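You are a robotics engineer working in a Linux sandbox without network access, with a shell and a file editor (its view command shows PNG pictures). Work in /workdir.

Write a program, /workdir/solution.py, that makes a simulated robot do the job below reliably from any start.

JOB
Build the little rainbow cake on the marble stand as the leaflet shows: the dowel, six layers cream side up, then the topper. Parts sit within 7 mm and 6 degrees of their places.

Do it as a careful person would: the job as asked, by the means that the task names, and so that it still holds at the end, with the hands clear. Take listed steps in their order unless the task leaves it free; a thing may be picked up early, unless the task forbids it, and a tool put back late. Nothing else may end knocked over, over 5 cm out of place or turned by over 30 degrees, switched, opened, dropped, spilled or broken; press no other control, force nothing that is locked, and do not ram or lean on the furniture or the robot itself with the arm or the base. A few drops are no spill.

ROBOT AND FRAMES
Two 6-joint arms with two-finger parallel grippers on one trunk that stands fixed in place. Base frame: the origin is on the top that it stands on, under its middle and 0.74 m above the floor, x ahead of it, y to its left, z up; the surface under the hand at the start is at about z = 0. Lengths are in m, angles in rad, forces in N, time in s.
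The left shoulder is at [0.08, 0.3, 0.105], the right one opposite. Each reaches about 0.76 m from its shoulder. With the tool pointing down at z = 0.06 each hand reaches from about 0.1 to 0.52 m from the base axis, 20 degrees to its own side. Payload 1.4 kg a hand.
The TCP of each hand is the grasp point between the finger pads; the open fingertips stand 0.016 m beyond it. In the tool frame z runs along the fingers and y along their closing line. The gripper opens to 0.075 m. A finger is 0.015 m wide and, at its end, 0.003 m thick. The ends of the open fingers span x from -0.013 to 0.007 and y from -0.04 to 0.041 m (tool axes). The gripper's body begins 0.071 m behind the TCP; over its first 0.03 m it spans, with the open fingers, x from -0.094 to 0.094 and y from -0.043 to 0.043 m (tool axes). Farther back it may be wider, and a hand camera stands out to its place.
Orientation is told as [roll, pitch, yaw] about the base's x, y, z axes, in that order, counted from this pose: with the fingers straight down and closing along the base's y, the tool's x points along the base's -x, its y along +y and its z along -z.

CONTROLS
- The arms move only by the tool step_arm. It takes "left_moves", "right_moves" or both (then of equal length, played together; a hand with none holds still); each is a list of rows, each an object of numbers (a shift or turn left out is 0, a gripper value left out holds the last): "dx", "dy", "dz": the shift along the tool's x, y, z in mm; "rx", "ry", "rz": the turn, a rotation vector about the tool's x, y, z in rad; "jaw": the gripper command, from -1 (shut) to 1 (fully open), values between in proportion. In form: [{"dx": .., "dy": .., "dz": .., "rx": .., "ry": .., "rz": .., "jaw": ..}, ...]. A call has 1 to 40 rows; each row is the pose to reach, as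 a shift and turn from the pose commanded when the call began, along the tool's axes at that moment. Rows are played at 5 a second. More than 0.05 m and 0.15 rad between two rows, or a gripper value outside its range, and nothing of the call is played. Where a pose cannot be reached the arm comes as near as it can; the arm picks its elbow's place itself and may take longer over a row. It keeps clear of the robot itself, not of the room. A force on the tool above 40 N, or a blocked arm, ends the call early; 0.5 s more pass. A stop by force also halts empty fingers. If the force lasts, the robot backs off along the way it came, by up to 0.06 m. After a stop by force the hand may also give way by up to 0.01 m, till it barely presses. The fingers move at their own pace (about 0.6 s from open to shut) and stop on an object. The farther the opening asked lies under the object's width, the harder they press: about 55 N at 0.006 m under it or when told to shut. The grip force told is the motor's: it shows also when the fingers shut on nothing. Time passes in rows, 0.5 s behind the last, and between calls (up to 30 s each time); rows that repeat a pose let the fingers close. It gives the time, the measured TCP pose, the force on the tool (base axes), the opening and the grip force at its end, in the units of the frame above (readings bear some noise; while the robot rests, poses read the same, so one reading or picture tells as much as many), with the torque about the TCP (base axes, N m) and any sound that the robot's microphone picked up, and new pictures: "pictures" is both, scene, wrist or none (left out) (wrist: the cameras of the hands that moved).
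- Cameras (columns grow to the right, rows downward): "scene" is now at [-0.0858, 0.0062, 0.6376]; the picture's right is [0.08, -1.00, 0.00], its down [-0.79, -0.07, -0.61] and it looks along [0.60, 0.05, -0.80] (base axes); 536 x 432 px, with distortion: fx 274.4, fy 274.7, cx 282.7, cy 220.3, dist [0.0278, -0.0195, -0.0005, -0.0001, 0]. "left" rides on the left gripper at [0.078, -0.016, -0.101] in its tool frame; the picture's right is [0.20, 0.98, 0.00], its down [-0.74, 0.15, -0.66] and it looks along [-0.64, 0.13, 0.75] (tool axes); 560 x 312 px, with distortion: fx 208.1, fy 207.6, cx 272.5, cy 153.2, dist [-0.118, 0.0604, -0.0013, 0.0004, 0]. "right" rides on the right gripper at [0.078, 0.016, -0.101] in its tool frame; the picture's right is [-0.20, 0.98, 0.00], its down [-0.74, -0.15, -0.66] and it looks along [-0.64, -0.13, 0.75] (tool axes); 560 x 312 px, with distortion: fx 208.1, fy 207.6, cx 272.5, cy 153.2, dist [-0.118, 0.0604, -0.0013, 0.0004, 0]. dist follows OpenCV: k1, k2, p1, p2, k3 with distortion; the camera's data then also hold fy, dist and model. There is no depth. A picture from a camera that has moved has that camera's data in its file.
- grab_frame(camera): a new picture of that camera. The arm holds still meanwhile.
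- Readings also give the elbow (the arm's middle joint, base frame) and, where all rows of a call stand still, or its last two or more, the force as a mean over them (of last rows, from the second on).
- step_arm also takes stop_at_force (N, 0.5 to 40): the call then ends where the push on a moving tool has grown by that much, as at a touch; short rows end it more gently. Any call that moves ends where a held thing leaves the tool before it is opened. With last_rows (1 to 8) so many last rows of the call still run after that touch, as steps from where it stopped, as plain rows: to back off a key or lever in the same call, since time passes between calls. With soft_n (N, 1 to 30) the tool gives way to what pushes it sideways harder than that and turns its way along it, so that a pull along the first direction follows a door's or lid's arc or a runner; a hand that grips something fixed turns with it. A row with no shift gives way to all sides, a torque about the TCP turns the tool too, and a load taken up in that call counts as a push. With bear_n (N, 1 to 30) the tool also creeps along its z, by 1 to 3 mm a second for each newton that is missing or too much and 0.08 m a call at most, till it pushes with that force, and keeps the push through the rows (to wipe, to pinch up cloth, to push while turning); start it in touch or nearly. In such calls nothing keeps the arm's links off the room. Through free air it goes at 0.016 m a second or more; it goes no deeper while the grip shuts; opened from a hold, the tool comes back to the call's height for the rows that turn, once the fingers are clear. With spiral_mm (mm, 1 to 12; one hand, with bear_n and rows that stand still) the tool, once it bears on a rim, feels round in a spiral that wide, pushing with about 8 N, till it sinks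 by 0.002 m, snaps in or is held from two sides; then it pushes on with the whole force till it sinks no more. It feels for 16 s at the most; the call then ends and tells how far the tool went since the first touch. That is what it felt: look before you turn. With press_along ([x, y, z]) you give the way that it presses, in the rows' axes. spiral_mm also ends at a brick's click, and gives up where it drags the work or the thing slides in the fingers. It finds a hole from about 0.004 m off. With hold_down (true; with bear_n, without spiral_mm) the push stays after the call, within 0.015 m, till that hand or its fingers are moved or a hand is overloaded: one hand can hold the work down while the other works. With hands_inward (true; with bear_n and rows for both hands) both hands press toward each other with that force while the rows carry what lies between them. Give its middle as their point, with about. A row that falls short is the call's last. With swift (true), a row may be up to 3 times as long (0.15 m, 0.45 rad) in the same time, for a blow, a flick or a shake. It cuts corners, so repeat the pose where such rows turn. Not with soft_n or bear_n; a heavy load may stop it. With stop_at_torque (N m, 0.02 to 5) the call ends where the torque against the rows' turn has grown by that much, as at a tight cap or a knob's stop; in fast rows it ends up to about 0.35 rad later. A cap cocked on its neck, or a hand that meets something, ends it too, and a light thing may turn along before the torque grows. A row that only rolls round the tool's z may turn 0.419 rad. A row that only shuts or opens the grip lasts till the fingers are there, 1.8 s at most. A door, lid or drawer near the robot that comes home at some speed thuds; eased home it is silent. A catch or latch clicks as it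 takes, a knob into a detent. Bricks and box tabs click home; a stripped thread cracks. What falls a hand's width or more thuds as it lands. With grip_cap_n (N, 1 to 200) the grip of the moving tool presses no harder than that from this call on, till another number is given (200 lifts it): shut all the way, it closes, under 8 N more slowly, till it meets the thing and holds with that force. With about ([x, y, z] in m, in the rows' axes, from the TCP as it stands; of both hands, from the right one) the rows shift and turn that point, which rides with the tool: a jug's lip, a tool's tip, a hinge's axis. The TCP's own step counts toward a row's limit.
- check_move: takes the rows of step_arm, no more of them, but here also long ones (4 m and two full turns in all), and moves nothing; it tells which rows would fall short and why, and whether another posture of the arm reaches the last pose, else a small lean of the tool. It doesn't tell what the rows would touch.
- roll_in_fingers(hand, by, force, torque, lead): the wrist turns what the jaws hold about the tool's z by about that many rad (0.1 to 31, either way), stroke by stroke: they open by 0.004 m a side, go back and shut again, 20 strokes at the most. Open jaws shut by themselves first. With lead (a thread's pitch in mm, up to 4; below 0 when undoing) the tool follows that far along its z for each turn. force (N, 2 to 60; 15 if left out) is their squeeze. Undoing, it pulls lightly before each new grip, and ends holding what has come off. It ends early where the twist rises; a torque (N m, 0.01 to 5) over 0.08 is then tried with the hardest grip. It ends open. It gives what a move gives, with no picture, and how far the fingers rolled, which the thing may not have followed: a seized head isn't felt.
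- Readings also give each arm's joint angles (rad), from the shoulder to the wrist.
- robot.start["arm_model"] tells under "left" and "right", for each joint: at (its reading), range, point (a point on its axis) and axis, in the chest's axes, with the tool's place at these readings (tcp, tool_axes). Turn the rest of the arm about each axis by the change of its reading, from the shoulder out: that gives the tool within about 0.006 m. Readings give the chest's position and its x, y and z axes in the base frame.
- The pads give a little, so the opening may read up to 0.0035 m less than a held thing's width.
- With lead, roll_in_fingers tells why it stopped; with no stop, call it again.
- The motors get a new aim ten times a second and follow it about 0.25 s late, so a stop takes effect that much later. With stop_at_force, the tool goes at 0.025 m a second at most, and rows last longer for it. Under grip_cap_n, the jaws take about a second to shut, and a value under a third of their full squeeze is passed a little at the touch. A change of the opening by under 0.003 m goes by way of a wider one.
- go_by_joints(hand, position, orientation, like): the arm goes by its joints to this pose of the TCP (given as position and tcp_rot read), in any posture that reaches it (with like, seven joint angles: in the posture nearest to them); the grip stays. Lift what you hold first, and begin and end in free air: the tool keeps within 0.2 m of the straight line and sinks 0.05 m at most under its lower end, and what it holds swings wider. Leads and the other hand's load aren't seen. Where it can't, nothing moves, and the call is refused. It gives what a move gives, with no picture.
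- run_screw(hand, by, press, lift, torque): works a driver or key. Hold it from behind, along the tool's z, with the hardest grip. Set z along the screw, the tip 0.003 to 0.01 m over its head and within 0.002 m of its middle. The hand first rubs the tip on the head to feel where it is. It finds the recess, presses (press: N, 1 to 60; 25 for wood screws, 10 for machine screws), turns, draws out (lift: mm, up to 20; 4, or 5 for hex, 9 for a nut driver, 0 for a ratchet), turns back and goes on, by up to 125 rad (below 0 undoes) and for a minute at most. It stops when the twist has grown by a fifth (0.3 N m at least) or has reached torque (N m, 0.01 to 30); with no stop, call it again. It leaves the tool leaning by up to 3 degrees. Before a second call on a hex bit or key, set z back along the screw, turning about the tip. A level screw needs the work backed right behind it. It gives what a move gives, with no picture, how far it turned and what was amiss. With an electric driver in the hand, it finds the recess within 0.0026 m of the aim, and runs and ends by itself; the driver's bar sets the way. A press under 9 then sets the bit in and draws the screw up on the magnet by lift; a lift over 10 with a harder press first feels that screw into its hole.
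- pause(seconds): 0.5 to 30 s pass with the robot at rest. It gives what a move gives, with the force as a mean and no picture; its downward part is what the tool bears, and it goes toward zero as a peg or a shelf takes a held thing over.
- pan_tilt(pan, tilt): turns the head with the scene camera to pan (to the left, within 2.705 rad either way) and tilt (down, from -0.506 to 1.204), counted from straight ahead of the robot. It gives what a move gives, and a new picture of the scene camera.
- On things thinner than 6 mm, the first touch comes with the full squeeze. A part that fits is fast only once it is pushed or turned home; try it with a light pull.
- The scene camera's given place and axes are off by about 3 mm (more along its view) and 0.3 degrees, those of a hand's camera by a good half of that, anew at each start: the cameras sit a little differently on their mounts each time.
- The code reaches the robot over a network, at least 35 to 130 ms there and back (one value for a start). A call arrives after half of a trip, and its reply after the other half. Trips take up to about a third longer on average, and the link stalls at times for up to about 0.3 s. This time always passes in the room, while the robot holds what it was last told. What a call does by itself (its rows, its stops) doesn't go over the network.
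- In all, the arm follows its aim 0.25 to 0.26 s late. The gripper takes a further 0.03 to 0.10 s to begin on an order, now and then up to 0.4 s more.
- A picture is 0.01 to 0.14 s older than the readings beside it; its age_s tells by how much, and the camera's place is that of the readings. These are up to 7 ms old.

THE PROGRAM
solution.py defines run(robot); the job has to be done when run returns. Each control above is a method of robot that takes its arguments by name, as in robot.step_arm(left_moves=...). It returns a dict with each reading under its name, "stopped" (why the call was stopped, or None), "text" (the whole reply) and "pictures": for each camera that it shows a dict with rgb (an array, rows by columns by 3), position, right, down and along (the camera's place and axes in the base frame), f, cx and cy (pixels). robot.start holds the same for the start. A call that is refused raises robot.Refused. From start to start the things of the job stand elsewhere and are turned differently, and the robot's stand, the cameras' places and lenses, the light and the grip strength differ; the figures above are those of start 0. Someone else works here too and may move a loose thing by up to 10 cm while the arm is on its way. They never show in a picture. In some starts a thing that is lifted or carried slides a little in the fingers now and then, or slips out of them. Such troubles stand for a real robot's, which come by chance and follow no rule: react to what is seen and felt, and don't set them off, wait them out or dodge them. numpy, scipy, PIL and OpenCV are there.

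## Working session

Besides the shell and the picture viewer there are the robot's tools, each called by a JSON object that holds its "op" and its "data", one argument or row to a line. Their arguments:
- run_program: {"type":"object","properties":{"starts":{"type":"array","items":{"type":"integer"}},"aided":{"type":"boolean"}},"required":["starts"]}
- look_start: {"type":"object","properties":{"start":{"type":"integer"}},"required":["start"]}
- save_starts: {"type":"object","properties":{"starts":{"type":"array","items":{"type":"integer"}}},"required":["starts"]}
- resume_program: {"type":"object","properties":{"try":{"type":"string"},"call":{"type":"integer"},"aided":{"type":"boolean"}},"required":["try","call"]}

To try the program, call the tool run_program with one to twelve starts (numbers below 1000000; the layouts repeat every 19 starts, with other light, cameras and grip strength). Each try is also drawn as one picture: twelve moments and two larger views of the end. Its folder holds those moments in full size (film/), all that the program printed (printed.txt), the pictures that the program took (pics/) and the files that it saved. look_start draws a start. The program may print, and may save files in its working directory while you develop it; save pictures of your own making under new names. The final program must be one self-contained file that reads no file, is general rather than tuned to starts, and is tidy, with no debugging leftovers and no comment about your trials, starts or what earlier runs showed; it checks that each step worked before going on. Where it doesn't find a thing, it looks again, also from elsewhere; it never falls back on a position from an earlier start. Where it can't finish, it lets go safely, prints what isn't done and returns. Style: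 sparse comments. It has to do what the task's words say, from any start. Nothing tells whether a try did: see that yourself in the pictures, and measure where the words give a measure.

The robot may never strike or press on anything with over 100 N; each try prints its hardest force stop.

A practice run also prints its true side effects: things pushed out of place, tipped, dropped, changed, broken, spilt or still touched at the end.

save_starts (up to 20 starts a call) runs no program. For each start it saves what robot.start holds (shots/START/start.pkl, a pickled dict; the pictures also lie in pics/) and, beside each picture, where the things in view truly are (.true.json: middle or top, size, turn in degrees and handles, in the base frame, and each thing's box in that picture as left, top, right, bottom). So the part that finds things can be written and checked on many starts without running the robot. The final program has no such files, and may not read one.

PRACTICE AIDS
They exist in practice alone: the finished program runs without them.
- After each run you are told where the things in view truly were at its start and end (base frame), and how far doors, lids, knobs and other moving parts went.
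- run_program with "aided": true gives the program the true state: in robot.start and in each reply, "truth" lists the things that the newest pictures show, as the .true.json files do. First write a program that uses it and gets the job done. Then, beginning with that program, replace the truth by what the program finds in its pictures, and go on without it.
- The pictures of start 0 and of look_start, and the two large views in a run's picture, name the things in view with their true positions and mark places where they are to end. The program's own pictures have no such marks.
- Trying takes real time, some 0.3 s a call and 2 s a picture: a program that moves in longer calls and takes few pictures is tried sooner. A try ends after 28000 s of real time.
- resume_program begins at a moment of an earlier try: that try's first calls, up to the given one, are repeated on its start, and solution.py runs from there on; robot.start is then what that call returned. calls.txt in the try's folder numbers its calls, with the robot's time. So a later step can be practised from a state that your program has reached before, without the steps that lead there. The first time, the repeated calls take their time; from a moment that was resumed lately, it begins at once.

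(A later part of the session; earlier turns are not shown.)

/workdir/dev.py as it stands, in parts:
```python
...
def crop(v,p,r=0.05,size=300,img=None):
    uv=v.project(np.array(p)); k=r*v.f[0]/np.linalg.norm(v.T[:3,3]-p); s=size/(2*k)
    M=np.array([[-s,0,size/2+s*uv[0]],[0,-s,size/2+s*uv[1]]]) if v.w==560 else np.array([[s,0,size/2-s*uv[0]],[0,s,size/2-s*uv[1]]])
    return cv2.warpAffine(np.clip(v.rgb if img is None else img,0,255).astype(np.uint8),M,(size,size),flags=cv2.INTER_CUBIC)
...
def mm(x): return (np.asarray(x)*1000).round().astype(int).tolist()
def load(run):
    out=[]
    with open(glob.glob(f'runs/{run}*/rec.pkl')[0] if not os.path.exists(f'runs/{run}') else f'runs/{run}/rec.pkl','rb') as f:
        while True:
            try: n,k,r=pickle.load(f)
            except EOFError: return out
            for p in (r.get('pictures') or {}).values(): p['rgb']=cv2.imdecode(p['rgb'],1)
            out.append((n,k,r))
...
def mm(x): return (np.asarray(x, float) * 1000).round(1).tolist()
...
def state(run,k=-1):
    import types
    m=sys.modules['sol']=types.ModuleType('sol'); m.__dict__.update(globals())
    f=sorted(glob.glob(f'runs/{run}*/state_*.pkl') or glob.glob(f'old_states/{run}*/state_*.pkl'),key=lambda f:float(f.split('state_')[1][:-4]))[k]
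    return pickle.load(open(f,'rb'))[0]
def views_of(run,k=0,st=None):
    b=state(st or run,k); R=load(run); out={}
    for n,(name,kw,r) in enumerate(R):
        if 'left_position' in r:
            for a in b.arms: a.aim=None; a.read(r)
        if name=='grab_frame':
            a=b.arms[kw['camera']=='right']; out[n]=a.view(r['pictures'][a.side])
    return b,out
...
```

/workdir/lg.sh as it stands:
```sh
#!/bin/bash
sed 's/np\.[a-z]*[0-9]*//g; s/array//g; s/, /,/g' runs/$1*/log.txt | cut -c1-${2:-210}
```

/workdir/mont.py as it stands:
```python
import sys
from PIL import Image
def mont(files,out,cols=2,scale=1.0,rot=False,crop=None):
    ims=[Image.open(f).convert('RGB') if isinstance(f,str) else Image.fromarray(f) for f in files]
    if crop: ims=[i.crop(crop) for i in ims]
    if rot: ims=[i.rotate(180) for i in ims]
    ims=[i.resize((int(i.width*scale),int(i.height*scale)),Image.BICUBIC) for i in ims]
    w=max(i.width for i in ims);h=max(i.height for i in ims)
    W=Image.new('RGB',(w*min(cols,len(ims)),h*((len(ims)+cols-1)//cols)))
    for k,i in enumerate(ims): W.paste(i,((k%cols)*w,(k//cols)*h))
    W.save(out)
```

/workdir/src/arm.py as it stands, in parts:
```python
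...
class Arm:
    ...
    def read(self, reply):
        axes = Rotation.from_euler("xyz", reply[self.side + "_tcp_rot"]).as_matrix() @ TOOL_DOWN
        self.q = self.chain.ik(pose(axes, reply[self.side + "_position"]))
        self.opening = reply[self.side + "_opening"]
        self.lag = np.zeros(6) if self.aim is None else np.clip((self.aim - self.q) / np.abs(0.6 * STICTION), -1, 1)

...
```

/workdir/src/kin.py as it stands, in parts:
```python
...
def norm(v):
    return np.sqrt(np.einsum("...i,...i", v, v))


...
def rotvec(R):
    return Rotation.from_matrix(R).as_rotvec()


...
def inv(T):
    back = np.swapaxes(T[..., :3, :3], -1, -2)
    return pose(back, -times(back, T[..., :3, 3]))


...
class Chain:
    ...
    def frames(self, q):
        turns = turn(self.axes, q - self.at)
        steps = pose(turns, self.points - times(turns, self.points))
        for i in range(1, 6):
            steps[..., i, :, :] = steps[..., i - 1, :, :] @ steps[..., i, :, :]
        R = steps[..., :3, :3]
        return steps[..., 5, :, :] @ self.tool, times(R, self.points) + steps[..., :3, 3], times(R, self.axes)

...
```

{"op": "run_program", "data": {
  "starts": [38,20,22,25],
  "aided": true
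}}

```text
start 38: the program ran to its end; ended at 121 s after 56 calls; force stops 0; side effects: none; picture: runs/021_start38/film.png
truly, at the start (base frame, m): marble cake stand middle [0.294, 0.041, 0.025], turned -100.0 degrees; cake dowel middle [0.446, -0.109, 0.074], turned -91.0 degrees; purple sponge layer middle [0.266, 0.219, 0.017], turned 156.0 degrees; blue sponge layer middle [0.135, -0.118, 0.008], turned -152.0 degrees; green sponge layer middle [0.439, 0.355, 0.017], turned 75.0 degrees; yellow sponge layer middle [0.304, -0.122, 0.016], turned -165.0 degrees; orange sponge layer middle [0.251, 0.313, 0.017], turned 102.0 degrees; red sponge layer middle [0.401, 0.182, 0.016], turned -159.0 degrees; rainbow topper middle [0.521, 0.034, 0.023], turned 151.0 degrees; pink sponge layer middle [0.344, -0.207, 0.016], turned -91.0 degrees; dowel rest middle [0.445, -0.139, 0.023], turned -91.0 degrees; brown sponge layer middle [0.249, -0.206, 0.016], turned -91.0 degrees; rainbow cake leaflet middle [0.616, 0.31, 0.133], turned -90.0 degrees; grey backdrop board middle [0.338, 0.063, 0.004], turned -91.0 degrees; tea towel middle [0.285, 0.547, 0.021], its own corners [[0.403, 0.566, 0.001], [0.276, 0.62, 0.001], [0.217, 0.479, 0.001], [0.244, 0.436, 0.001]], 22% lying open
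truly, at the end (base frame, m): marble cake stand middle [0.294, 0.041, 0.025], turned -100.0 degrees; cake dowel middle [0.294, 0.04, 0.078], turned -64.0 degrees; purple sponge layer middle [0.266, 0.219, 0.017], turned 156.0 degrees; blue sponge layer middle [0.135, -0.118, 0.008], turned -152.0 degrees; green sponge layer middle [0.439, 0.355, 0.017], turned 75.0 degrees; yellow sponge layer middle [0.304, -0.122, 0.016], turned -165.0 degrees; orange sponge layer middle [0.251, 0.313, 0.017], turned 102.0 degrees; red sponge layer middle [0.401, 0.182, 0.017], turned -159.0 degrees; rainbow topper middle [0.521, 0.034, 0.023], turned 151.0 degrees; grey backdrop board middle [0.338, 0.063, 0.004], turned -91.0 degrees; brown sponge layer middle [0.249, -0.206, 0.016], turned -91.0 degrees; pink sponge layer middle [0.344, -0.207, 0.016], turned -91.0 degrees; tea towel middle [0.285, 0.547, 0.021], its own corners [[0.403, 0.566, 0.001], [0.276, 0.62, 0.001], [0.217, 0.479, 0.001], [0.244, 0.436, 0.0]], 22% lying open; dowel rest middle [0.445, -0.139, 0.023], turned -91.0 degrees; rainbow cake leaflet middle [0.616, 0.31, 0.133], turned -90.0 degrees
purple: a move fell short
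purple: a move fell short
purple: a move fell short
purple: a move fell short
purple: a move fell short
.py", line 2042, in run
    Baker(robot).build()
    ~~~~~~~~~~~~~~~~~~^^
  File "solution.py", line 2019, in build
    while ready and self.placed < len(self.parts) and self.add(self.parts[self.placed]):
                                                      ~~~~~~~~^^^^^^^^^^^^^^^^^^^^^^^^^
  File "solution.py", line 2000, in add
    trouble_hook(self)
    ~~~~~~~~~~~~^^^^^^
  File "solution.py", line 2104, in trouble_hook
    if _TROUBLES[0] >= _MAXT: raise RuntimeError('too many troubles')
                              ^^^^^^^^^^^^^^^^^^^^^^^^^^^^^^^^^^^^^^^
RuntimeError: too many troubles

start 20: the program ran to its end; ended at 191 s after 95 calls; force stops 0; side effects: none; picture: runs/021_start20/film.png
truly, at the start (base frame, m): marble cake stand middle [0.341, 0.07, 0.025], turned -90.0 degrees; cake dowel middle [0.451, -0.1, 0.074], turned -90.0 degrees; purple sponge layer middle [0.344, 0.318, 0.017], turned 178.0 degrees; blue sponge layer middle [0.176, -0.039, 0.015], turned -76.0 degrees; green sponge layer middle [0.23, 0.321, 0.017], turned -92.0 degrees; yellow sponge layer middle [0.278, -0.059, 0.016], turned -26.0 degrees; orange sponge layer middle [0.433, 0.261, 0.017], turned 97.0 degrees; red sponge layer middle [0.246, 0.213, 0.017], turned -152.0 degrees; rainbow topper middle [0.48, 0.018, 0.039], turned -139.0 degrees; pink sponge layer middle [0.351, -0.2, 0.016], turned -90.0 degrees; dowel rest middle [0.451, -0.13, 0.023], turned -90.0 degrees; brown sponge layer middle [0.256, -0.2, 0.016], turned -90.0 degrees; rainbow cake leaflet middle [0.616, 0.31, 0.133], turned -90.0 degrees; grey backdrop board middle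 [0.341, 0.07, 0.004], turned -90.0 degrees; tea towel middle [0.285, 0.547, 0.021], its own corners [[0.403, 0.566, 0.001], [0.276, 0.62, 0.001], [0.217, 0.479, 0.001], [0.245, 0.436, 0.0]], 22% lying open
truly, at the end (base frame, m): marble cake stand middle [0.341, 0.07, 0.025], turned -90.0 degrees; cake dowel middle [0.341, 0.072, 0.078], turned -64.0 degrees; purple sponge layer middle [0.341, 0.071, 0.05], turned 145.0 degrees; blue sponge layer middle [0.341, 0.072, 0.066], turned -35.0 degrees; green sponge layer middle [0.23, 0.321, 0.017], turned -92.0 degrees; yellow sponge layer middle [0.278, -0.059, 0.016], turned -26.0 degrees; orange sponge layer middle [0.433, 0.261, 0.017], turned 97.0 degrees; red sponge layer middle [0.246, 0.213, 0.017], turned -152.0 degrees; rainbow topper middle [0.48, 0.018, 0.039], turned -139.0 degrees; tea towel middle [0.284, 0.547, 0.021], its own corners [[0.403, 0.566, 0.001], [0.275, 0.621, 0.001], [0.216, 0.479, 0.001], [0.245, 0.436, 0.0]], 22% lying open; brown sponge layer middle [0.256, -0.2, 0.016], turned -90.0 degrees; pink sponge layer middle [0.351, -0.2, 0.016], turned -90.0 degrees; grey backdrop board middle [0.341, 0.07, 0.004], turned -90.0 degrees; dowel rest middle [0.451, -0.13, 0.023], turned -90.0 degrees; rainbow cake leaflet middle [0.616, 0.31, 0.133], turned -90.0 degrees
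green: a move fell short
green: a move fell short
green: a move fell short
green: a move fell short
green: a move fell short
.py", line 2042, in run
    Baker(robot).build()
    ~~~~~~~~~~~~~~~~~~^^
  File "solution.py", line 2019, in build
    while ready and self.placed < len(self.parts) and self.add(self.parts[self.placed]):
                                                      ~~~~~~~~^^^^^^^^^^^^^^^^^^^^^^^^^
  File "solution.py", line 2000, in add
    trouble_hook(self)
    ~~~~~~~~~~~~^^^^^^
  File "solution.py", line 2104, in trouble_hook
    if _TROUBLES[0] >= _MAXT: raise RuntimeError('too many troubles')
                              ^^^^^^^^^^^^^^^^^^^^^^^^^^^^^^^^^^^^^^^
RuntimeError: too many troubles

start 22: the program ran to its end; ended at 518 s after 240 calls; force stops 0; side effects: cake topper is still touched; picture: runs/021_start22/film.png
truly, at the start (base frame, m): marble cake stand middle [0.196, -0.01, 0.025], turned -20.0 degrees; cake dowel middle [0.401, -0.2, 0.074], turned -90.0 degrees; purple sponge layer middle [0.389, 0.221, 0.017], turned -112.0 degrees; blue sponge layer middle [0.403, -0.067, 0.016], turned 15.0 degrees; green sponge layer middle [0.418, 0.07, 0.016], turned -112.0 degrees; yellow sponge layer middle [0.573, -0.099, 0.008], turned -93.0 degrees; orange sponge layer middle [0.218, 0.138, 0.017], turned 16.0 degrees; red sponge layer middle [0.206, 0.268, 0.017], turned 89.0 degrees; rainbow topper middle [0.309, -0.182, 0.039], turned -56.0 degrees; dowel rest middle [0.401, -0.23, 0.023], turned -90.0 degrees; pink sponge layer middle [0.301, -0.3, 0.016], turned -90.0 degrees; rainbow cake leaflet middle [0.576, 0.188, 0.133], turned -89.0 degrees; brown sponge layer middle [0.206, -0.3, 0.016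], turned -90.0 degrees; tea towel middle [0.235, 0.447, 0.021], its own corners [[0.353, 0.466, 0.001], [0.226, 0.52, 0.001], [0.168, 0.38, 0.001], [0.195, 0.336, 0.0]], 22% lying open; grey backdrop board middle [0.291, -0.03, 0.004], turned -90.0 degrees
truly, at the end (base frame, m): marble cake stand middle [0.196, -0.01, 0.025], turned -20.0 degrees; cake dowel middle [0.195, -0.01, 0.078], turned -48.0 degrees; purple sponge layer middle [0.196, -0.01, 0.05], turned -169.0 degrees; blue sponge layer middle [0.195, -0.01, 0.066], turned 36.0 degrees; green sponge layer middle [0.195, -0.009, 0.082], turned -139.0 degrees; yellow sponge layer middle [0.194, -0.009, 0.098], turned -75.0 degrees; orange sponge layer middle [0.195, -0.01, 0.114], turned -20.0 degrees; red sponge layer middle [0.194, -0.009, 0.13], turned -37.0 degrees; rainbow topper middle [0.195, -0.013, 0.176], turned -103.0 degrees; grey backdrop board middle [0.291, -0.03, 0.004], turned -90.0 degrees; brown sponge layer middle [0.206, -0.3, 0.016], turned -90.0 degrees; dowel rest middle [0.401, -0.23, 0.023], turned -90.0 degrees; tea towel middle [0.233, 0.446, 0.021], its own corners [[0.353, 0.466, 0.001], [0.226, 0.52, 0.001], [0.167, 0.379, 0.001], [0.195, 0.336, 0.0]], 22% lying open; pink sponge layer middle [0.301, -0.3, 0.016], turned -90.0 degrees; rainbow cake leaflet middle [0.576, 0.188, 0.133], turned -89.0 degrees
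blue: it is not where it was
orange: a move fell short
topper: the left hand does not see it in the fingers
topper: the left hand does not see it in the fingers
topper: it will not go in
.py", line 2042, in run
    Baker(robot).build()
    ~~~~~~~~~~~~~~~~~~^^
  File "solution.py", line 2019, in build
    while ready and self.placed < len(self.parts) and self.add(self.parts[self.placed]):
                                                      ~~~~~~~~^^^^^^^^^^^^^^^^^^^^^^^^^
  File "solution.py", line 2000, in add
    trouble_hook(self)
    ~~~~~~~~~~~~^^^^^^
  File "solution.py", line 2104, in trouble_hook
    if _TROUBLES[0] >= _MAXT: raise RuntimeError('too many troubles')
                              ^^^^^^^^^^^^^^^^^^^^^^^^^^^^^^^^^^^^^^^
RuntimeError: too many troubles

start 25: the program ran to its end; ended at 493 s after 239 calls; force stops 0; side effects: none; picture: runs/021_start25/film.png
truly, at the start (base frame, m): marble cake stand middle [0.263, 0.092, 0.025], turned -32.0 degrees; cake dowel middle [0.451, -0.1, 0.074], turned -90.0 degrees; purple sponge layer middle [0.463, 0.303, 0.017], turned -75.0 degrees; blue sponge layer middle [0.378, -0.115, 0.016], turned -16.0 degrees; green sponge layer middle [0.342, 0.246, 0.017], turned 106.0 degrees; yellow sponge layer middle [0.195, -0.084, 0.016], turned -122.0 degrees; orange sponge layer middle [0.51, 0.026, 0.014], turned 170.0 degrees; red sponge layer middle [0.246, 0.341, 0.017], turned 106.0 degrees; rainbow topper middle [0.523, -0.092, 0.023], turned -91.0 degrees; pink sponge layer middle [0.351, -0.2, 0.016], turned -90.0 degrees; dowel rest middle [0.451, -0.13, 0.023], turned -90.0 degrees; brown sponge layer middle [0.256, -0.2, 0.016], turned -90.0 degrees; rainbow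 cake leaflet middle [0.616, 0.31, 0.133], turned -90.0 degrees; grey backdrop board middle [0.341, 0.07, 0.004], turned -90.0 degrees; tea towel middle [0.285, 0.547, 0.021], its own corners [[0.403, 0.566, 0.001], [0.276, 0.62, 0.001], [0.217, 0.479, 0.001], [0.245, 0.436, 0.0]], 22% lying open
truly, at the end (base frame, m): marble cake stand middle [0.263, 0.092, 0.025], turned -32.0 degrees; purple sponge layer middle [0.262, 0.092, 0.05], turned -119.0 degrees; blue sponge layer middle [0.263, 0.093, 0.066], turned 20.0 degrees; green sponge layer middle [0.262, 0.093, 0.082], turned 76.0 degrees; yellow sponge layer middle [0.262, 0.093, 0.098], turned -119.0 degrees; orange sponge layer middle [0.262, 0.094, 0.114], turned 122.0 degrees; red sponge layer middle [0.262, 0.093, 0.13], turned 6.0 degrees; rainbow topper middle [0.262, 0.094, 0.148], turned -106.0 degrees; tea towel middle [0.283, 0.546, 0.02], its own corners [[0.403, 0.566, 0.001], [0.276, 0.62, 0.001], [0.216, 0.479, 0.001], [0.245, 0.436, 0.0]], 22% lying open; brown sponge layer middle [0.256, -0.2, 0.016], turned -90.0 degrees; pink sponge layer middle [0.351, -0.2, 0.016], turned -90.0 degrees; rainbow cake leaflet middle [0.616, 0.31, 0.133], turned -90.0 degrees; dowel rest middle [0.451, -0.13, 0.023], turned -90.0 degrees; grey backdrop board middle [0.341, 0.07, 0.004], turned -90.0 degrees
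topper: it does not slide home
topper: it does not slide home
The cake is built.
```

```bash
cd /workdir; for r in 021_start38 021_start20 021_start22; do ./lg.sh $r 420 | grep -B4 -m1 "fell short"; echo; done; grep -h NOTE runs/021*/log.txt | cut -c1-330 | head -14
```

```text
[37 73s] confirm left [1.0,0.2,0.9] ('TRUE',[294,40,78],0,-64.0)
[37 73s] CHECKPOINT
[37 73s] choose purple left 1.1 lean 0.47 width [75.0,56.0] q [ 0.3597 -0.4886  2.6075  0.4703  1.4933 -0.0063]
[38 75s] NOTE step_arm None ["left hand out of reach,approached as far as the arm can: row 5 (row 5: the arm would meet the robot's body; short by 0.012 m and 0.052 rad)"]
[39 76s] TROUBLE purple a move fell short ('TRUE',[266,219,17],0,156.0)

[76 148s] confirm right [1.0,2.6,-1.2] ('TRUE',[341,72,66],0,-35.0)
[76 148s] CHECKPOINT
[76 148s] choose green left 0.78 lean 0.37 width [75.0,56.0] q [-0.1655 -0.5509  2.6169  0.7488  1.4261 -0.2346]
[77 151s] NOTE step_arm None ["left hand out of reach,approached as far as the arm can: row 8 (row 8: the arm would meet the robot's body; short by 0.008 m and 0.017 rad)"]
[78 152s] TROUBLE green a move fell short ('TRUE',[230,321,17],0,-92.0)

[136 279s] spot ([218.7,139.6,7.4],[-2.7,25.1,999.7],(0.89)) was [213.2,140.3,8.1] ('TRUE',[218,138,17],0,16.0)
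[136 279s] new place of pink [764.8,201.0,-38.4]
[136 279s] choose orange left -0.28 lean 0.47 width [75.0,56.0] q [ 0.7733 -0.3454  2.5382  0.5346  1.5763 -0.0658]
[137 282s] NOTE step_arm None ["left hand out of reach,approached as far as the arm can: row 3 (row 3: the arm would meet the robot's body; short by 0.007 m and 0.052 rad)"]
[138 283s] TROUBLE orange a move fell short ('TRUE',[218,138,17],0,16.0)

[77 151s] NOTE step_arm None ["left hand out of reach, approached as far as the arm can: row 8 (row 8: the arm would meet the robot's body; short by 0.008 m and 0.017 rad)"]
[82 164s] NOTE step_arm None ["left hand out of reach, approached as far as the arm can: row 5 (row 5: the arm would meet the robot's body; short by 0.022 m and 0.052 rad)"]
[86 173s] NOTE step_arm None ["left hand out of reach, approached as far as the arm can: row 5 (row 5: the arm would meet the robot's body; short by 0.024 m and 0.052 rad)"]
[90 182s] NOTE step_arm None ["left hand out of reach, approached as far as the arm can: row 5 (row 5: the arm would meet the robot's body; short by 0.021 m and 0.052 rad)"]
[94 190s] NOTE step_arm None ["left hand out of reach, approached as far as the arm can: row 5 (row 5: the arm would meet the robot's body; short by 0.025 m and 0.07 rad)"]
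[137 282s] NOTE step_arm None ["left hand out of reach, approached as far as the arm can: row 3 (row 3: the arm would meet the robot's body; short by 0.007 m and 0.052 rad)"]
[38 75s] NOTE step_arm None ["left hand out of reach, approached as far as the arm can: row 5 (row 5: the arm would meet the robot's body; short by 0.012 m and 0.052 rad)"]
[43 90s] NOTE step_arm None ["left hand out of reach, approached as far as the arm can: row 9 (row 9: the arm would meet the robot's body; short by 0.014 m and 0.052 rad)"]
[47 100s] NOTE step_arm None ["left hand out of reach, approached as far as the arm can: row 9 (row 9: the arm would meet the robot's body; short by 0.012 m and 0.052 rad)"]
[51 110s] NOTE step_arm None ["left hand out of reach, approached as far as the arm can: row 9 (row 9: the arm would meet the robot's body; short by 0.014 m and 0.052 rad)"]
[55 120s] NOTE step_arm None ["left hand out of reach, approached as far as the arm can: row 9 (row 9: the arm would meet the robot's body; short by 0.015 m and 0.07 rad)"]
```

```bash
cd /workdir && cat > t45.py <<'E'
from dev import *
for run,ns in [('021_start38',(38,43,55)),('021_start20',(77,82,94)),('021_start22',(137,))]:
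    b=state(run,0); R=load(run); a=b.arms[0]
    for n in ns:
        a.aim=None; a.read(R[n][2]); T,J,_=a.chain.frames(a.q); cam=(T@a.mount)[:3,3]
        print(run,n,a.q,'cam-foot',mm(norm((cam-a.chain.foot)[:2])),'z',mm(cam[2]),'tcp',mm(norm((T[:3,3]-a.chain.foot)[:2])),mm(T[2,3]),len(R[n][1]['left_moves']))
print(a.chain.points,a.chain.low,a.chain.high,a.chain.at)
E
python3 t45.py; ls runs/021_start38/film; ./lg.sh 021_start22 170 | sed -n '/choose blue/,/TROUBLE/p' | head -8; ./lg.sh 021_start22 170 | sed -n '/choose topper/,$p' | grep -v "^ \|Traceback\|CHECKPOINT\|^$\|resid\|guesses" | head -90
```

```text
021_start38 38 [ 0.3332 -0.6337  2.4553  0.7018  1.442  -0.0645] cam-foot 101.0 z 130.2 tcp 219.6 94.6 6
021_start38 43 [ 0.2775 -0.6343  2.4347  0.7976  1.4923 -0.0177] cam-foot 88.3 z 137.2 tcp 202.6 92.3 10
021_start38 55 [ 0.2612 -0.6303  2.4308  0.7991  1.4817 -0.0385] cam-foot 88.3 z 137.7 tcp 203.1 92.8 10
021_start20 77 [ 0.0419 -0.5461  2.3399  0.9589  1.4621 -0.1603] cam-foot 75.2 z 159.0 tcp 186.3 96.4 11
021_start20 82 [-0.1656 -0.6402  2.3603  1.0488  1.5295  0.0815] cam-foot 59.8 z 166.7 tcp 160.4 100.2 6
021_start20 94 [-0.196  -0.6288  2.3506  1.0611  1.5311  0.0703] cam-foot 58.9 z 168.8 tcp 159.4 100.9 6
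021_start22 137 [ 0.804  -0.4919  2.4171  0.8236  1.6259  0.0028] cam-foot 87.6 z 131.6 tcp 197.4 70.7 29
[[0.0603 0.3    0.0644]
 [0.0803 0.2998 0.1053]
 [0.19   0.2987 0.3454]
 [0.4419 0.2963 0.3582]
 [0.4416 0.2964 0.2842]
 [0.4414 0.2959 0.2489]] [-2.5831 -1.5359  0.0349 -1.5359  0.0349 -2.0595] [3.0194 2.0595 3.0543 1.5359 3.1067 2.0595] [0.0096 0.4288 1.3315 1.3861 1.5586 0.0152]
00_0s.png
01_14s.png
02_31s.png
03_44s.png
04_59s.png
05_70s.png
06_75s.png
07_84s.png
08_94s.png
09_104s.png
10_114s.png
11_121s.png
[63 120s] choose blue left 0.29 lean 0.68 width [75.0,56.0] q [ 0.7782  0.5705  1.6832  0.2927  1.463  -0.2037]
[65 125s]    guesses [(-101,[-573.6,-0.0,-819.2]),(-130,[0.0,573.6,-819.2]),(-135,[-496.7,286.8,-819.2])]
[65 125s] spot None was [400.3,-63.7,8.0] ('TRUE',[350,-111,17],0,17.0)
[65 125s] TROUBLE blue it is not where it was ('TRUE',[350,-111,17],0,17.0)
[68 135s] choose blue left 0.7 lean 0.58 width [75.0,56.0] q [ 0.8906  0.7192  1.381   0.6885  1.1895 -0.7364]
[70 143s]    guesses [(412,[0.0,0.0,1000.0]),(412,[-0.0,-0.0,1000.0]),(214,[0.0,573.6,-819.2])]
[70 143s] spot ([338.0,-122.8,32.3],[-4.1,35.9,999.3],(0.9)) was [333.4,-114.4,8.8] ('TRUE',[339,-120,16],0,17.0)
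[70 143s] choose blue left -0.05 lean 0.68 width [75.0,56.0] q [ 0.8936  0.6149  1.5032  0.5032  1.2386 -0.5066]
[179 375s] choose topper right 0.96 lean 0.47 width [75.0,49.0] q [ 0.3936 -0.1679  2.3298  0.5869  1.3089 -0.6216]
[181 379s] spot ([303.6,-182.4,5.7],[86.1,54.6,994.8],(0.86)) was [302.2,-177.7,8.0] ('TRUE',[309,-182,39],0,-56.0)
[181 379s] choose topper right 0.29 lean 0.47 width [75.0,49.0] q [ 0.368  -0.1395  2.3136  0.6019  1.2762 -0.7112]
[183 388s]       topper 370 [0.0,-0.0,0.0] 0.89
[183 388s]    pin 8.6 -0.03 0.5 7.5
[183 388s] at grasp [306.0,-180.8,8.3] [11.5,-5.7,999.9] 0.89 off [-0.8,-1.8,-1.5] lag [-2.4,7.0,-7.4,-3.4,-0.6,-2.1] ('TRUE',[309,-182,39],0,-56.0)
[184 390s] opening 48.6 ('TRUE',[308,-181,40],3,-56.0)
[185 392s] seat cost 0.59 layover inf
[185 392s] viewpoint left 372 [0.0,0.24,0.18,0.5,0.3] room 40.7 cos -0.37
[188 397s]       topper 251 [0.0,-0.0,0.0] 0.92
[188 397s]    pin 9.6 0.0 0.5 7.5
[188 397s]    right held [190.0,-13.2,177.2] [50.2,-17.1,998.6] 0.92 mouth [192.7,-9.2,138.2] [0.0,0.0,1000.0] 0.84
[189 397s]       topper 17 [-0.0,-0.0,0.0] 0.92
[189 397s] TROUBLE topper the left hand does not see it in the fingers ('TRUE',[193,-13,207],3,-66.0)
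[192 406s] stock ([287.5,-25.0,4.0],(0.65)) (([0.4775,0.1925,0.002 ]),(1.9306166)) ([192.5,-7.5,42.0],(0.81))
[192 406s] seat cost 0.59 layover inf
[192 406s] viewpoint left 372 [0.0,0.24,0.18,0.5,0.3] room 40.7 cos -0.37
[195 415s]       topper 246 [0.0,-0.0,0.0] 0.93
[195 415s]    pin 9.7 -0.01 0.5 7.5
[195 415s]    right held [193.6,-8.4,178.0] [45.4,-47.6,997.8] 0.93 mouth [193.8,-8.9,138.3] [0.0,0.0,1000.0] 0.84
[196 415s]       topper 11 [134.5,58.3,-14.2] 0.89
[196 415s] TROUBLE topper the left hand does not see it in the fingers ('TRUE',[196,-10,208],3,-66.0)
[199 424s] stock ([287.5,-25.0,4.0],(0.65)) (([0.4775,0.1925,0.002 ]),(1.9320396)) ([187.5,-5.0,42.0],(0.77))
[199 424s] seat cost 0.59 layover 2.67
[199 424s] lay down at [222.0,-169.6,8.3] [601.6,-347.3,719.3]
[201 433s] lowered [-1.9,-2.8,-0.0] beyond 5.0
[203 437s] choose topper right 0.4 lean 0.68 width [75.0,5.6] q [ 0.0517 -0.0566  2.2986  0.8635  0.9078 -0.2552]
[205 440s] spot ([222.3,-170.1,7.2],[437.8,-519.3,733.9],(0.87)) was [220.0,-172.3,8.4] ('TRUE',[240,-187,31],43,-144.0)
[205 440s] choose topper right 0.12 lean 0.58 width [75.0,5.6] q [-0.0734 -0.1152  2.4097  0.818   0.754  -0.4143]
[207 451s]       topper 212 [0.0,0.0,-0.0] 0.83
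[207 451s]    pin 3.1 0.01 2.0 11.0
[207 451s] at grasp [226.7,-170.1,8.5] [434.8,-512.2,740.7] 0.83 off [-3.2,0.4,0.5] lag [2.6,-2.2,4.3,-11.2,-3.7,5.0] ('TRUE',[240,-187,31],43,-144.0)
[209 457s]       topper 219 [0.0,0.0,-0.0] 0.84
[209 457s]    pin 1.6 0.03 2.0 10.5
[209 457s] at grasp [225.7,-169.2,8.7] [437.0,-518.7,734.9] 0.84 off [0.5,0.4,0.4] lag [0.4,-0.7,-1.0,-6.3,-2.2,2.7] ('TRUE',[240,-187,31],43,-144.0)
[210 458s] opening 5.2 ('TRUE',[240,-187,31],44,-144.0)
[211 460s] seat cost 0.08 layover inf
[211 460s] viewpoint left 372 [0.2,0.24,0.3,0.5,0.05] room 38.5 cos -0.55
[214 467s]       topper 109 [0.0,-0.0,0.0] 0.7
[214 467s]    pin 6.3 0.03 2.0 5.0
[214 467s]    right held [192.9,-16.1,169.4] [-22.5,38.4,999.0] 0.7 mouth [192.5,-9.4,137.2] [0.0,0.0,1000.0] 0.85
[215 467s]       topper 181 [-0.0,-0.0,0.0] 0.92
[215 467s]    pin 23.1 0.0 -1.5 17.5
[215 467s]    left held [190.2,-13.5,175.4] [35.1,79.3,996.2] 0.92 mouth [196.2,-10.4,137.6] [0.0,0.0,1000.0] 0.88
[215 467s] offset [-0.9,-10.3,34.9] miss [2.5,-3.7] axis [5.9,102.0] mouth [193.8,-5.8,133.0] ('TRUE',[194,-17,203],4,-103.0) ('TRUE',[195,-10,78],1,-48.0)
[217 473s]       topper 115 [0.0,-0.0,0.0] 0.79
[217 473s]    pin 0.3 -0.08 -3.0 3.0
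[217 473s]    right held [186.8,-11.9,145.4] [69.5,-20.5,997.4] 0.79 mouth [192.5,-9.5,138.6] [0.0,0.0,1000.0] 0.82
[218 473s]       topper 180 [-0.0,-0.0,0.0] 0.9
[218 473s]    pin 21.8 -0.01 -1.5 17.5
[218 473s]    left held [186.3,-6.0,148.9] [39.0,-39.7,998.5] 0.9 mouth [195.9,-10.5,137.2] [0.0,0.0,1000.0] 0.87
[218 473s] offset [-5.4,-1.4,9.3] miss [-4.8,-0.2] axis [40.2,-43.9] mouth [192.2,-10.5,139.4] ('TRUE',[192,-14,176],2,-102.0) ('TRUE',[195,-10,78],1,-48.0)
[220 479s]       topper 118 [0.0,-0.0,0.0] 0.81
[220 479s]    pin -0.3 -0.03 0.0 4.5
[220 479s]    right held [190.7,-10.1,145.3] [25.1,-10.7,999.6] 0.81 mouth [193.6,-10.2,138.9] [0.0,0.0,1000.0] 0.8
[221 479s]       topper 180 [-0.0,-0.0,0.0] 0.89
[221 479s]    pin 19.2 0.0 -2.5 15.5
[221 479s]    left held [187.4,-4.1,150.4] [17.7,-14.2,999.7] 0.89 mouth [195.1,-9.1,137.8] [0.0,0.0,1000.0] 0.87
[221 479s] offset [-3.3,-1.2,10.1] miss [-2.7,0.1] axis [11.2,-11.2] mouth [194.1,-8.9,137.7] ('TRUE',[193,-13,177],1,-102.0) ('TRUE',[195,-10,78],1,-48.0)
[223 485s]       topper 129 [0.0,-0.0,0.0] 0.79
[223 485s]    pin 1.4 -0.02 -1.0 3.5
[223 485s]    right held [190.9,-8.7,143.0] [25.6,-4.6,999.7] 0.79 mouth [192.9,-9.6,138.4] [0.0,0.0,1000.0] 0.8
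[224 485s]       topper 181 [-0.0,-0.0,0.0] 0.89
[224 485s]    pin 18.0 0.0 -3.0 14.5
[224 485s]    left held [187.1,-2.8,149.7] [11.4,-13.5,999.8] 0.89 mouth [195.0,-9.2,137.9] [0.0,0.0,1000.0] 0.86
[224 485s] offset [-2.8,-1.0,8.9] miss [-2.3,0.1] axis [11.2,-10.7] mouth [193.7,-7.7,136.7] ('TRUE',[193,-13,176],2,-103.0) ('TRUE',[195,-10,78],1,-48.0)
[226 490s]       topper 119 [0.0,-0.0,0.0] 0.81
[226 490s]    pin 1.1 -0.02 -1.5 3.0
[226 490s]    right held [190.7,-7.4,142.3] [27.8,-12.8,999.5] 0.81 mouth [193.0,-9.6,138.8] [0.0,0.0,1000.0] 0.8
[227 490s]       topper 178 [-0.0,-0.0,0.0] 0.88
[227 490s]    pin 17.4 -0.01 -3.5 14.5
[227 490s]    left held [185.4,-1.1,149.7] [10.5,-23.2,999.7] 0.88 mouth [195.6,-10.0,137.6] [0.0,0.0,1000.0] 0.86
[227 490s] offset [-3.4,-0.7,8.3] miss [-3.0,0.3] axis [9.5,-18.7] mouth [194.1,-6.7,136.2] ('TRUE',[193,-13,175],3,-103.0) ('TRUE',[195,-10,78],1,-48.0)
[229 496s]       topper 123 [0.0,-0.0,0.0] 0.8
[229 496s]    pin 0.6 -0.02 0.0 4.0
[229 496s]    right held [190.5,-10.0,145.6] [10.2,-5.6,999.9] 0.8 mouth [193.0,-9.4,138.3] [0.0,0.0,1000.0] 0.81
[230 496s]       topper 184 [-0.0,-0.0,0.0] 0.88
[230 496s]    pin 16.7 0.0 -4.0 13.5
[230 496s]    left held [186.0,-1.3,151.5] [5.4,-7.4,1000.0] 0.88 mouth [196.0,-10.4,137.1] [0.0,0.0,1000.0] 0.87
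[230 496s] offset [-2.8,-1.1,10.3] miss [-2.2,0.2] axis [4.0,-6.3] mouth [193.2,-8.9,137.8] ('TRUE',[193,-13,177],4,-103.0) ('TRUE',[195,-10,78],1,-48.0)
[232 502s]       topper 120 [0.0,-0.0,0.0] 0.79
[232 502s]    pin 0.4 0.03 -1.0 2.5
[232 502s]    right held [190.2,-10.9,145.6] [27.1,-12.8,999.5] 0.79 mouth [193.6,-9.9,138.5] [0.0,0.0,1000.0] 0.81
[233 502s]       topper 169 [-0.0,-0.0,0.0] 0.87
[233 502s]    pin 16.2 -0.02 -4.0 14.0
[233 502s]    left held [185.4,0.1,150.5] [5.2,-26.3,999.6] 0.87 mouth [196.2,-11.0,137.0] [0.0,0.0,1000.0] 0.86
[233 502s] offset [-3.0,0.0,9.2] miss [-2.5,1.2] axis [7.3,-21.7] mouth [193.2,-11.0,139.5] ('TRUE',[194,-13,175],4,-103.0) ('TRUE',[195,-10,78],1,-48.0)
[235 507s]       topper 121 [0.0,-0.0,0.0] 0.8
[235 507s]    pin -0.3 0.01 -0.5 2.5
[235 507s]    right held [194.0,-9.7,143.8] [-12.5,6.6,999.9] 0.8 mouth [193.2,-9.7,138.8] [0.0,0.0,1000.0] 0.81
```

```bash
cd /workdir && ./lg.sh 021_start25 170 | sed -n '/choose topper/,$p' | grep -v "^ \|Traceback\|CHECKPOINT\|^$\|resid\|guesses\|   topper\|   pin\| held " | head -50; cat rp.py; cat > t46.py <<'E'
from dev import *
b,V=views_of('021_start22',-1); ims=[]
for n in (188,189,214,215,220,221,226,227,232,233,238,239):
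    v=V[n]; im=crop(v,[.194,-.01,.15],.055,380); cv2.putText(im,str(n),(5,18),0,.6,(255,255,0),2); ims.append(im)
    if v.arm.side=='right': T=v.T@inv(v.arm.mount); print(n,v.q,mm(T[:3,3]),mm(rotvec(T[:3,:3]@V[220].T[:3,:3].T@np.eye(3)@(V[220].T[:3,:3]@v.arm.mount[:3,:3]@V[220].T[:3,:3].T))))
mont(ims,'v/a.png',4,1)
E
python3 t46.py
```

```text
[167 333s] choose topper right 0.99 lean 0.99 width [75.0,49.0] q [ 0.3033  0.8512  1.0145  1.0136  1.1861 -0.0299]
[169 336s] spot ([505.0,-94.6,1.3],[715.9,122.8,687.3],(0.89)) was [493.9,-87.0,5.4] ('TRUE',[523,-92,23],44,-91.0)
[169 336s] choose topper right 0.3 lean 1.1 width [75.0,49.0] q [0.3516 0.8726 0.9623 1.0235 1.394  0.0214]
[171 345s] at grasp [507.7,-93.7,-2.8] [712.3,130.2,689.7] 0.82 off [-1.4,0.2,3.9] lag [0.1,-11.1,9.2,-11.1,-0.3,-0.1] ('TRUE',[523,-92,23],44,-91.0)
[173 351s] at grasp [507.8,-92.9,-3.4] [712.1,131.5,689.6] 0.8 off [-1.0,1.2,-1.7] lag [-0.1,-14.3,7.3,-9.1,0.4,2.3] ('TRUE',[523,-92,23],44,-91.0)
[174 353s] opening 48.6 ('TRUE',[523,-93,23],44,-91.0)
[175 355s] seat cost 0.55 layover inf
[175 355s] viewpoint left 342 [-0.2,0.19,0.3,0.5,0.18] room 40.7 cos -0.16
[179 360s] offset [3.1,2.6,32.3] miss [5.3,7.4] axis [-9.6,24.4] mouth [266.8,90.9,141.8] ('TRUE',[264,95,201],2,-67.0) ('TRUE',[263,92,78],0,-62.0)
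[182 366s] offset [-1.5,-2.2,9.9] miss [-1.0,-1.2] axis [-1.9,-14.0] mouth [267.4,91.6,140.4] ('TRUE',[260,89,177],1,-67.0) ('TRUE',[263,92,78],0,-62.0)
[185 372s] offset [0.2,-1.4,9.6] miss [0.6,-0.5] axis [-9.3,-10.4] mouth [265.4,92.3,140.4] ('TRUE',[262,91,177],1,-66.0) ('TRUE',[263,92,78],0,-62.0)
[186 375s] sunk to 11.5 lag [-0.7,19.0,-2.6,-3.0,0.6,3.1]
[187 375s]    in line left (1.2,-72.8,-9.1,(0.75))
[188 375s]    in line right (1.1,-14.5,-11.4,(0.88))
[189 378s] lowered [-0.6,1.3,-0.7] beyond 0.0
[189 378s] TROUBLE topper it does not slide home ('TRUE',[261,93,155],1,-67.0)
[193 389s] stock ([340.0,72.5,4.0],(0.61)) (([0.52  ,0.3125,0.002 ]),(1.7403445)) ([257.5,90.0,42.0],(0.69))
[193 389s] seat cost 0.86 layover inf
[193 389s] viewpoint left 342 [-0.2,0.19,0.3,0.5,0.18] room 38.4 cos -0.16
[197 399s] offset [1.1,-4.8,26.7] miss [2.8,-1.3] axis [25.4,23.7] mouth [265.2,92.4,139.5] ('TRUE',[263,89,196],3,-67.0) ('TRUE',[263,92,78],1,-65.0)
[200 406s] offset [-1.9,-1.3,10.0] miss [-1.4,-0.3] axis [1.6,4.6] mouth [266.6,93.0,140.1] ('TRUE',[259,92,178],2,-67.0) ('TRUE',[263,92,78],1,-65.0)
[203 411s] offset [-0.9,-0.6,9.1] miss [-0.5,0.2] axis [-3.9,9.3] mouth [265.5,93.6,140.3] ('TRUE',[260,93,176],2,-67.0) ('TRUE',[263,92,78],1,-65.0)
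[204 415s] sunk to 11.2 lag [-1.4,18.6,1.1,-2.9,2.3,2.4]
[205 415s]    in line left (2.4,-113.1,-8.1,(0.72))
[206 415s]    in line right (-0.3,-42.0,-11.2,(0.83))
[207 417s] lowered [0.2,-0.1,-0.4] beyond 0.0
[207 417s] TROUBLE topper it does not slide home ('TRUE',[261,93,155],1,-67.0)
[211 428s] stock ([340.0,72.5,4.0],(0.61)) (([0.52  ,0.3125,0.002 ]),(1.7487711)) ([260.0,92.5,42.0],(0.68))
[211 428s] seat cost 0.84 layover 2.67
[211 428s] lay down at [369.6,-362.0,0.3] [347.3,-601.6,719.3]
[213 436s] lowered [-1.1,-0.5,4.5] beyond 5.0
[215 440s] choose topper right 0.53 lean 0.79 width [75.0,5.6] q [-0.5936  0.3691  1.8196  0.9039  0.8305 -0.3639]
[217 444s] spot ([368.1,-359.7,1.5],[262.7,-658.6,705.2],(0.84)) was [368.7,-362.6,4.7] ('TRUE',[369,-383,23],44,-169.0)
[217 444s] choose topper right 0.04 lean 0.79 width [75.0,5.6] q [-0.6599  0.3863  1.8865  0.862   0.6644 -0.4889]
[219 453s] at grasp [369.7,-360.6,0.8] [272.1,-626.6,730.3] 0.87 off [-4.0,-0.5,-2.0] lag [-1.7,-4.9,-9.6,0.4,-1.0,3.7] ('TRUE',[369,-383,23],44,-169.0)
[221 458s] at grasp [369.9,-361.5,0.2] [272.2,-621.6,734.5] 0.85 off [0.7,0.7,1.1] lag [0.9,-6.6,2.0,-5.6,-2.2,4.9] ('TRUE',[369,-383,23],44,-169.0)
[222 460s] opening 5.4 ('TRUE',[369,-384,23],44,-169.0)
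[223 462s] seat cost 0.12 layover inf
[223 462s] viewpoint left 344 [-0.2,0.19,0.3,0.5,0.18] room 36.7 cos -0.53
[227 469s] offset [-0.6,-6.1,33.5] miss [2.3,-1.5] axis [10.6,25.6] mouth [268.4,92.2,139.4] ('TRUE',[260,88,202],2,-107.0) ('TRUE',[263,93,78],1,-65.0)
[230 476s] offset [-1.3,-1.5,10.5] miss [-0.7,-0.5] axis [14.7,-19.3] mouth [267.5,90.3,142.1] ('TRUE',[261,91,178],1,-107.0) ('TRUE',[263,93,78],1,-65.0)
[231 479s] sunk to 14.6 lag [-2.6,14.5,1.2,-8.1,-5.7,-2.2]
[232 479s]    in line left (1.2,-70.4,-15.5,(0.85))
[233 479s]    in line right (-1.1,19.0,-18.6,(0.84))
[234 482s] lowered [0.0,0.9,4.0] beyond 5.0
[237 485s] confirm left [1.4,-0.6,2.3] ('TRUE',[262,94,148],0,-106.0)
[239 493s] real 1609 cpu 67
from dev import *
r=Replay(sys.argv[1],int(sys.argv[2]) if len(sys.argv)>2 else 10**9)
b=Baker(r)
try: b.build()
except Replay.End as e: print('END',e)
188 [ 1.1883 -0.0429  1.5465  1.1702  1.6953  0.1926] [190.2, -14.7, 208.6] [-141.8, 81.8, -393.8]
214 [ 1.1081 -0.1032  1.5203  1.1672  1.4568 -0.2167] [192.2, -18.4, 234.9] [-57.9, 41.5, -0.6]
220 [ 1.1229 -0.1975  1.7368  0.974   1.4732 -0.2102] [190.8, -16.4, 208.8] [0.0, -0.0, 0.0]
226 [ 1.1447 -0.1872  1.73    0.9811  1.5077 -0.2047] [189.8, -15.4, 207.1] [-21.2, -17.7, -2.1]
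232 [ 1.1571 -0.1733  1.7118  0.9979  1.5339 -0.2042] [190.4, -15.1, 207.5] [-41.7, -31.5, -4.6]
238 [ 1.1704 -0.1611  1.695   1.0099  1.5471 -0.1989] [188.9, -13.1, 208.4] [-52.0, -35.8, -2.8]
```

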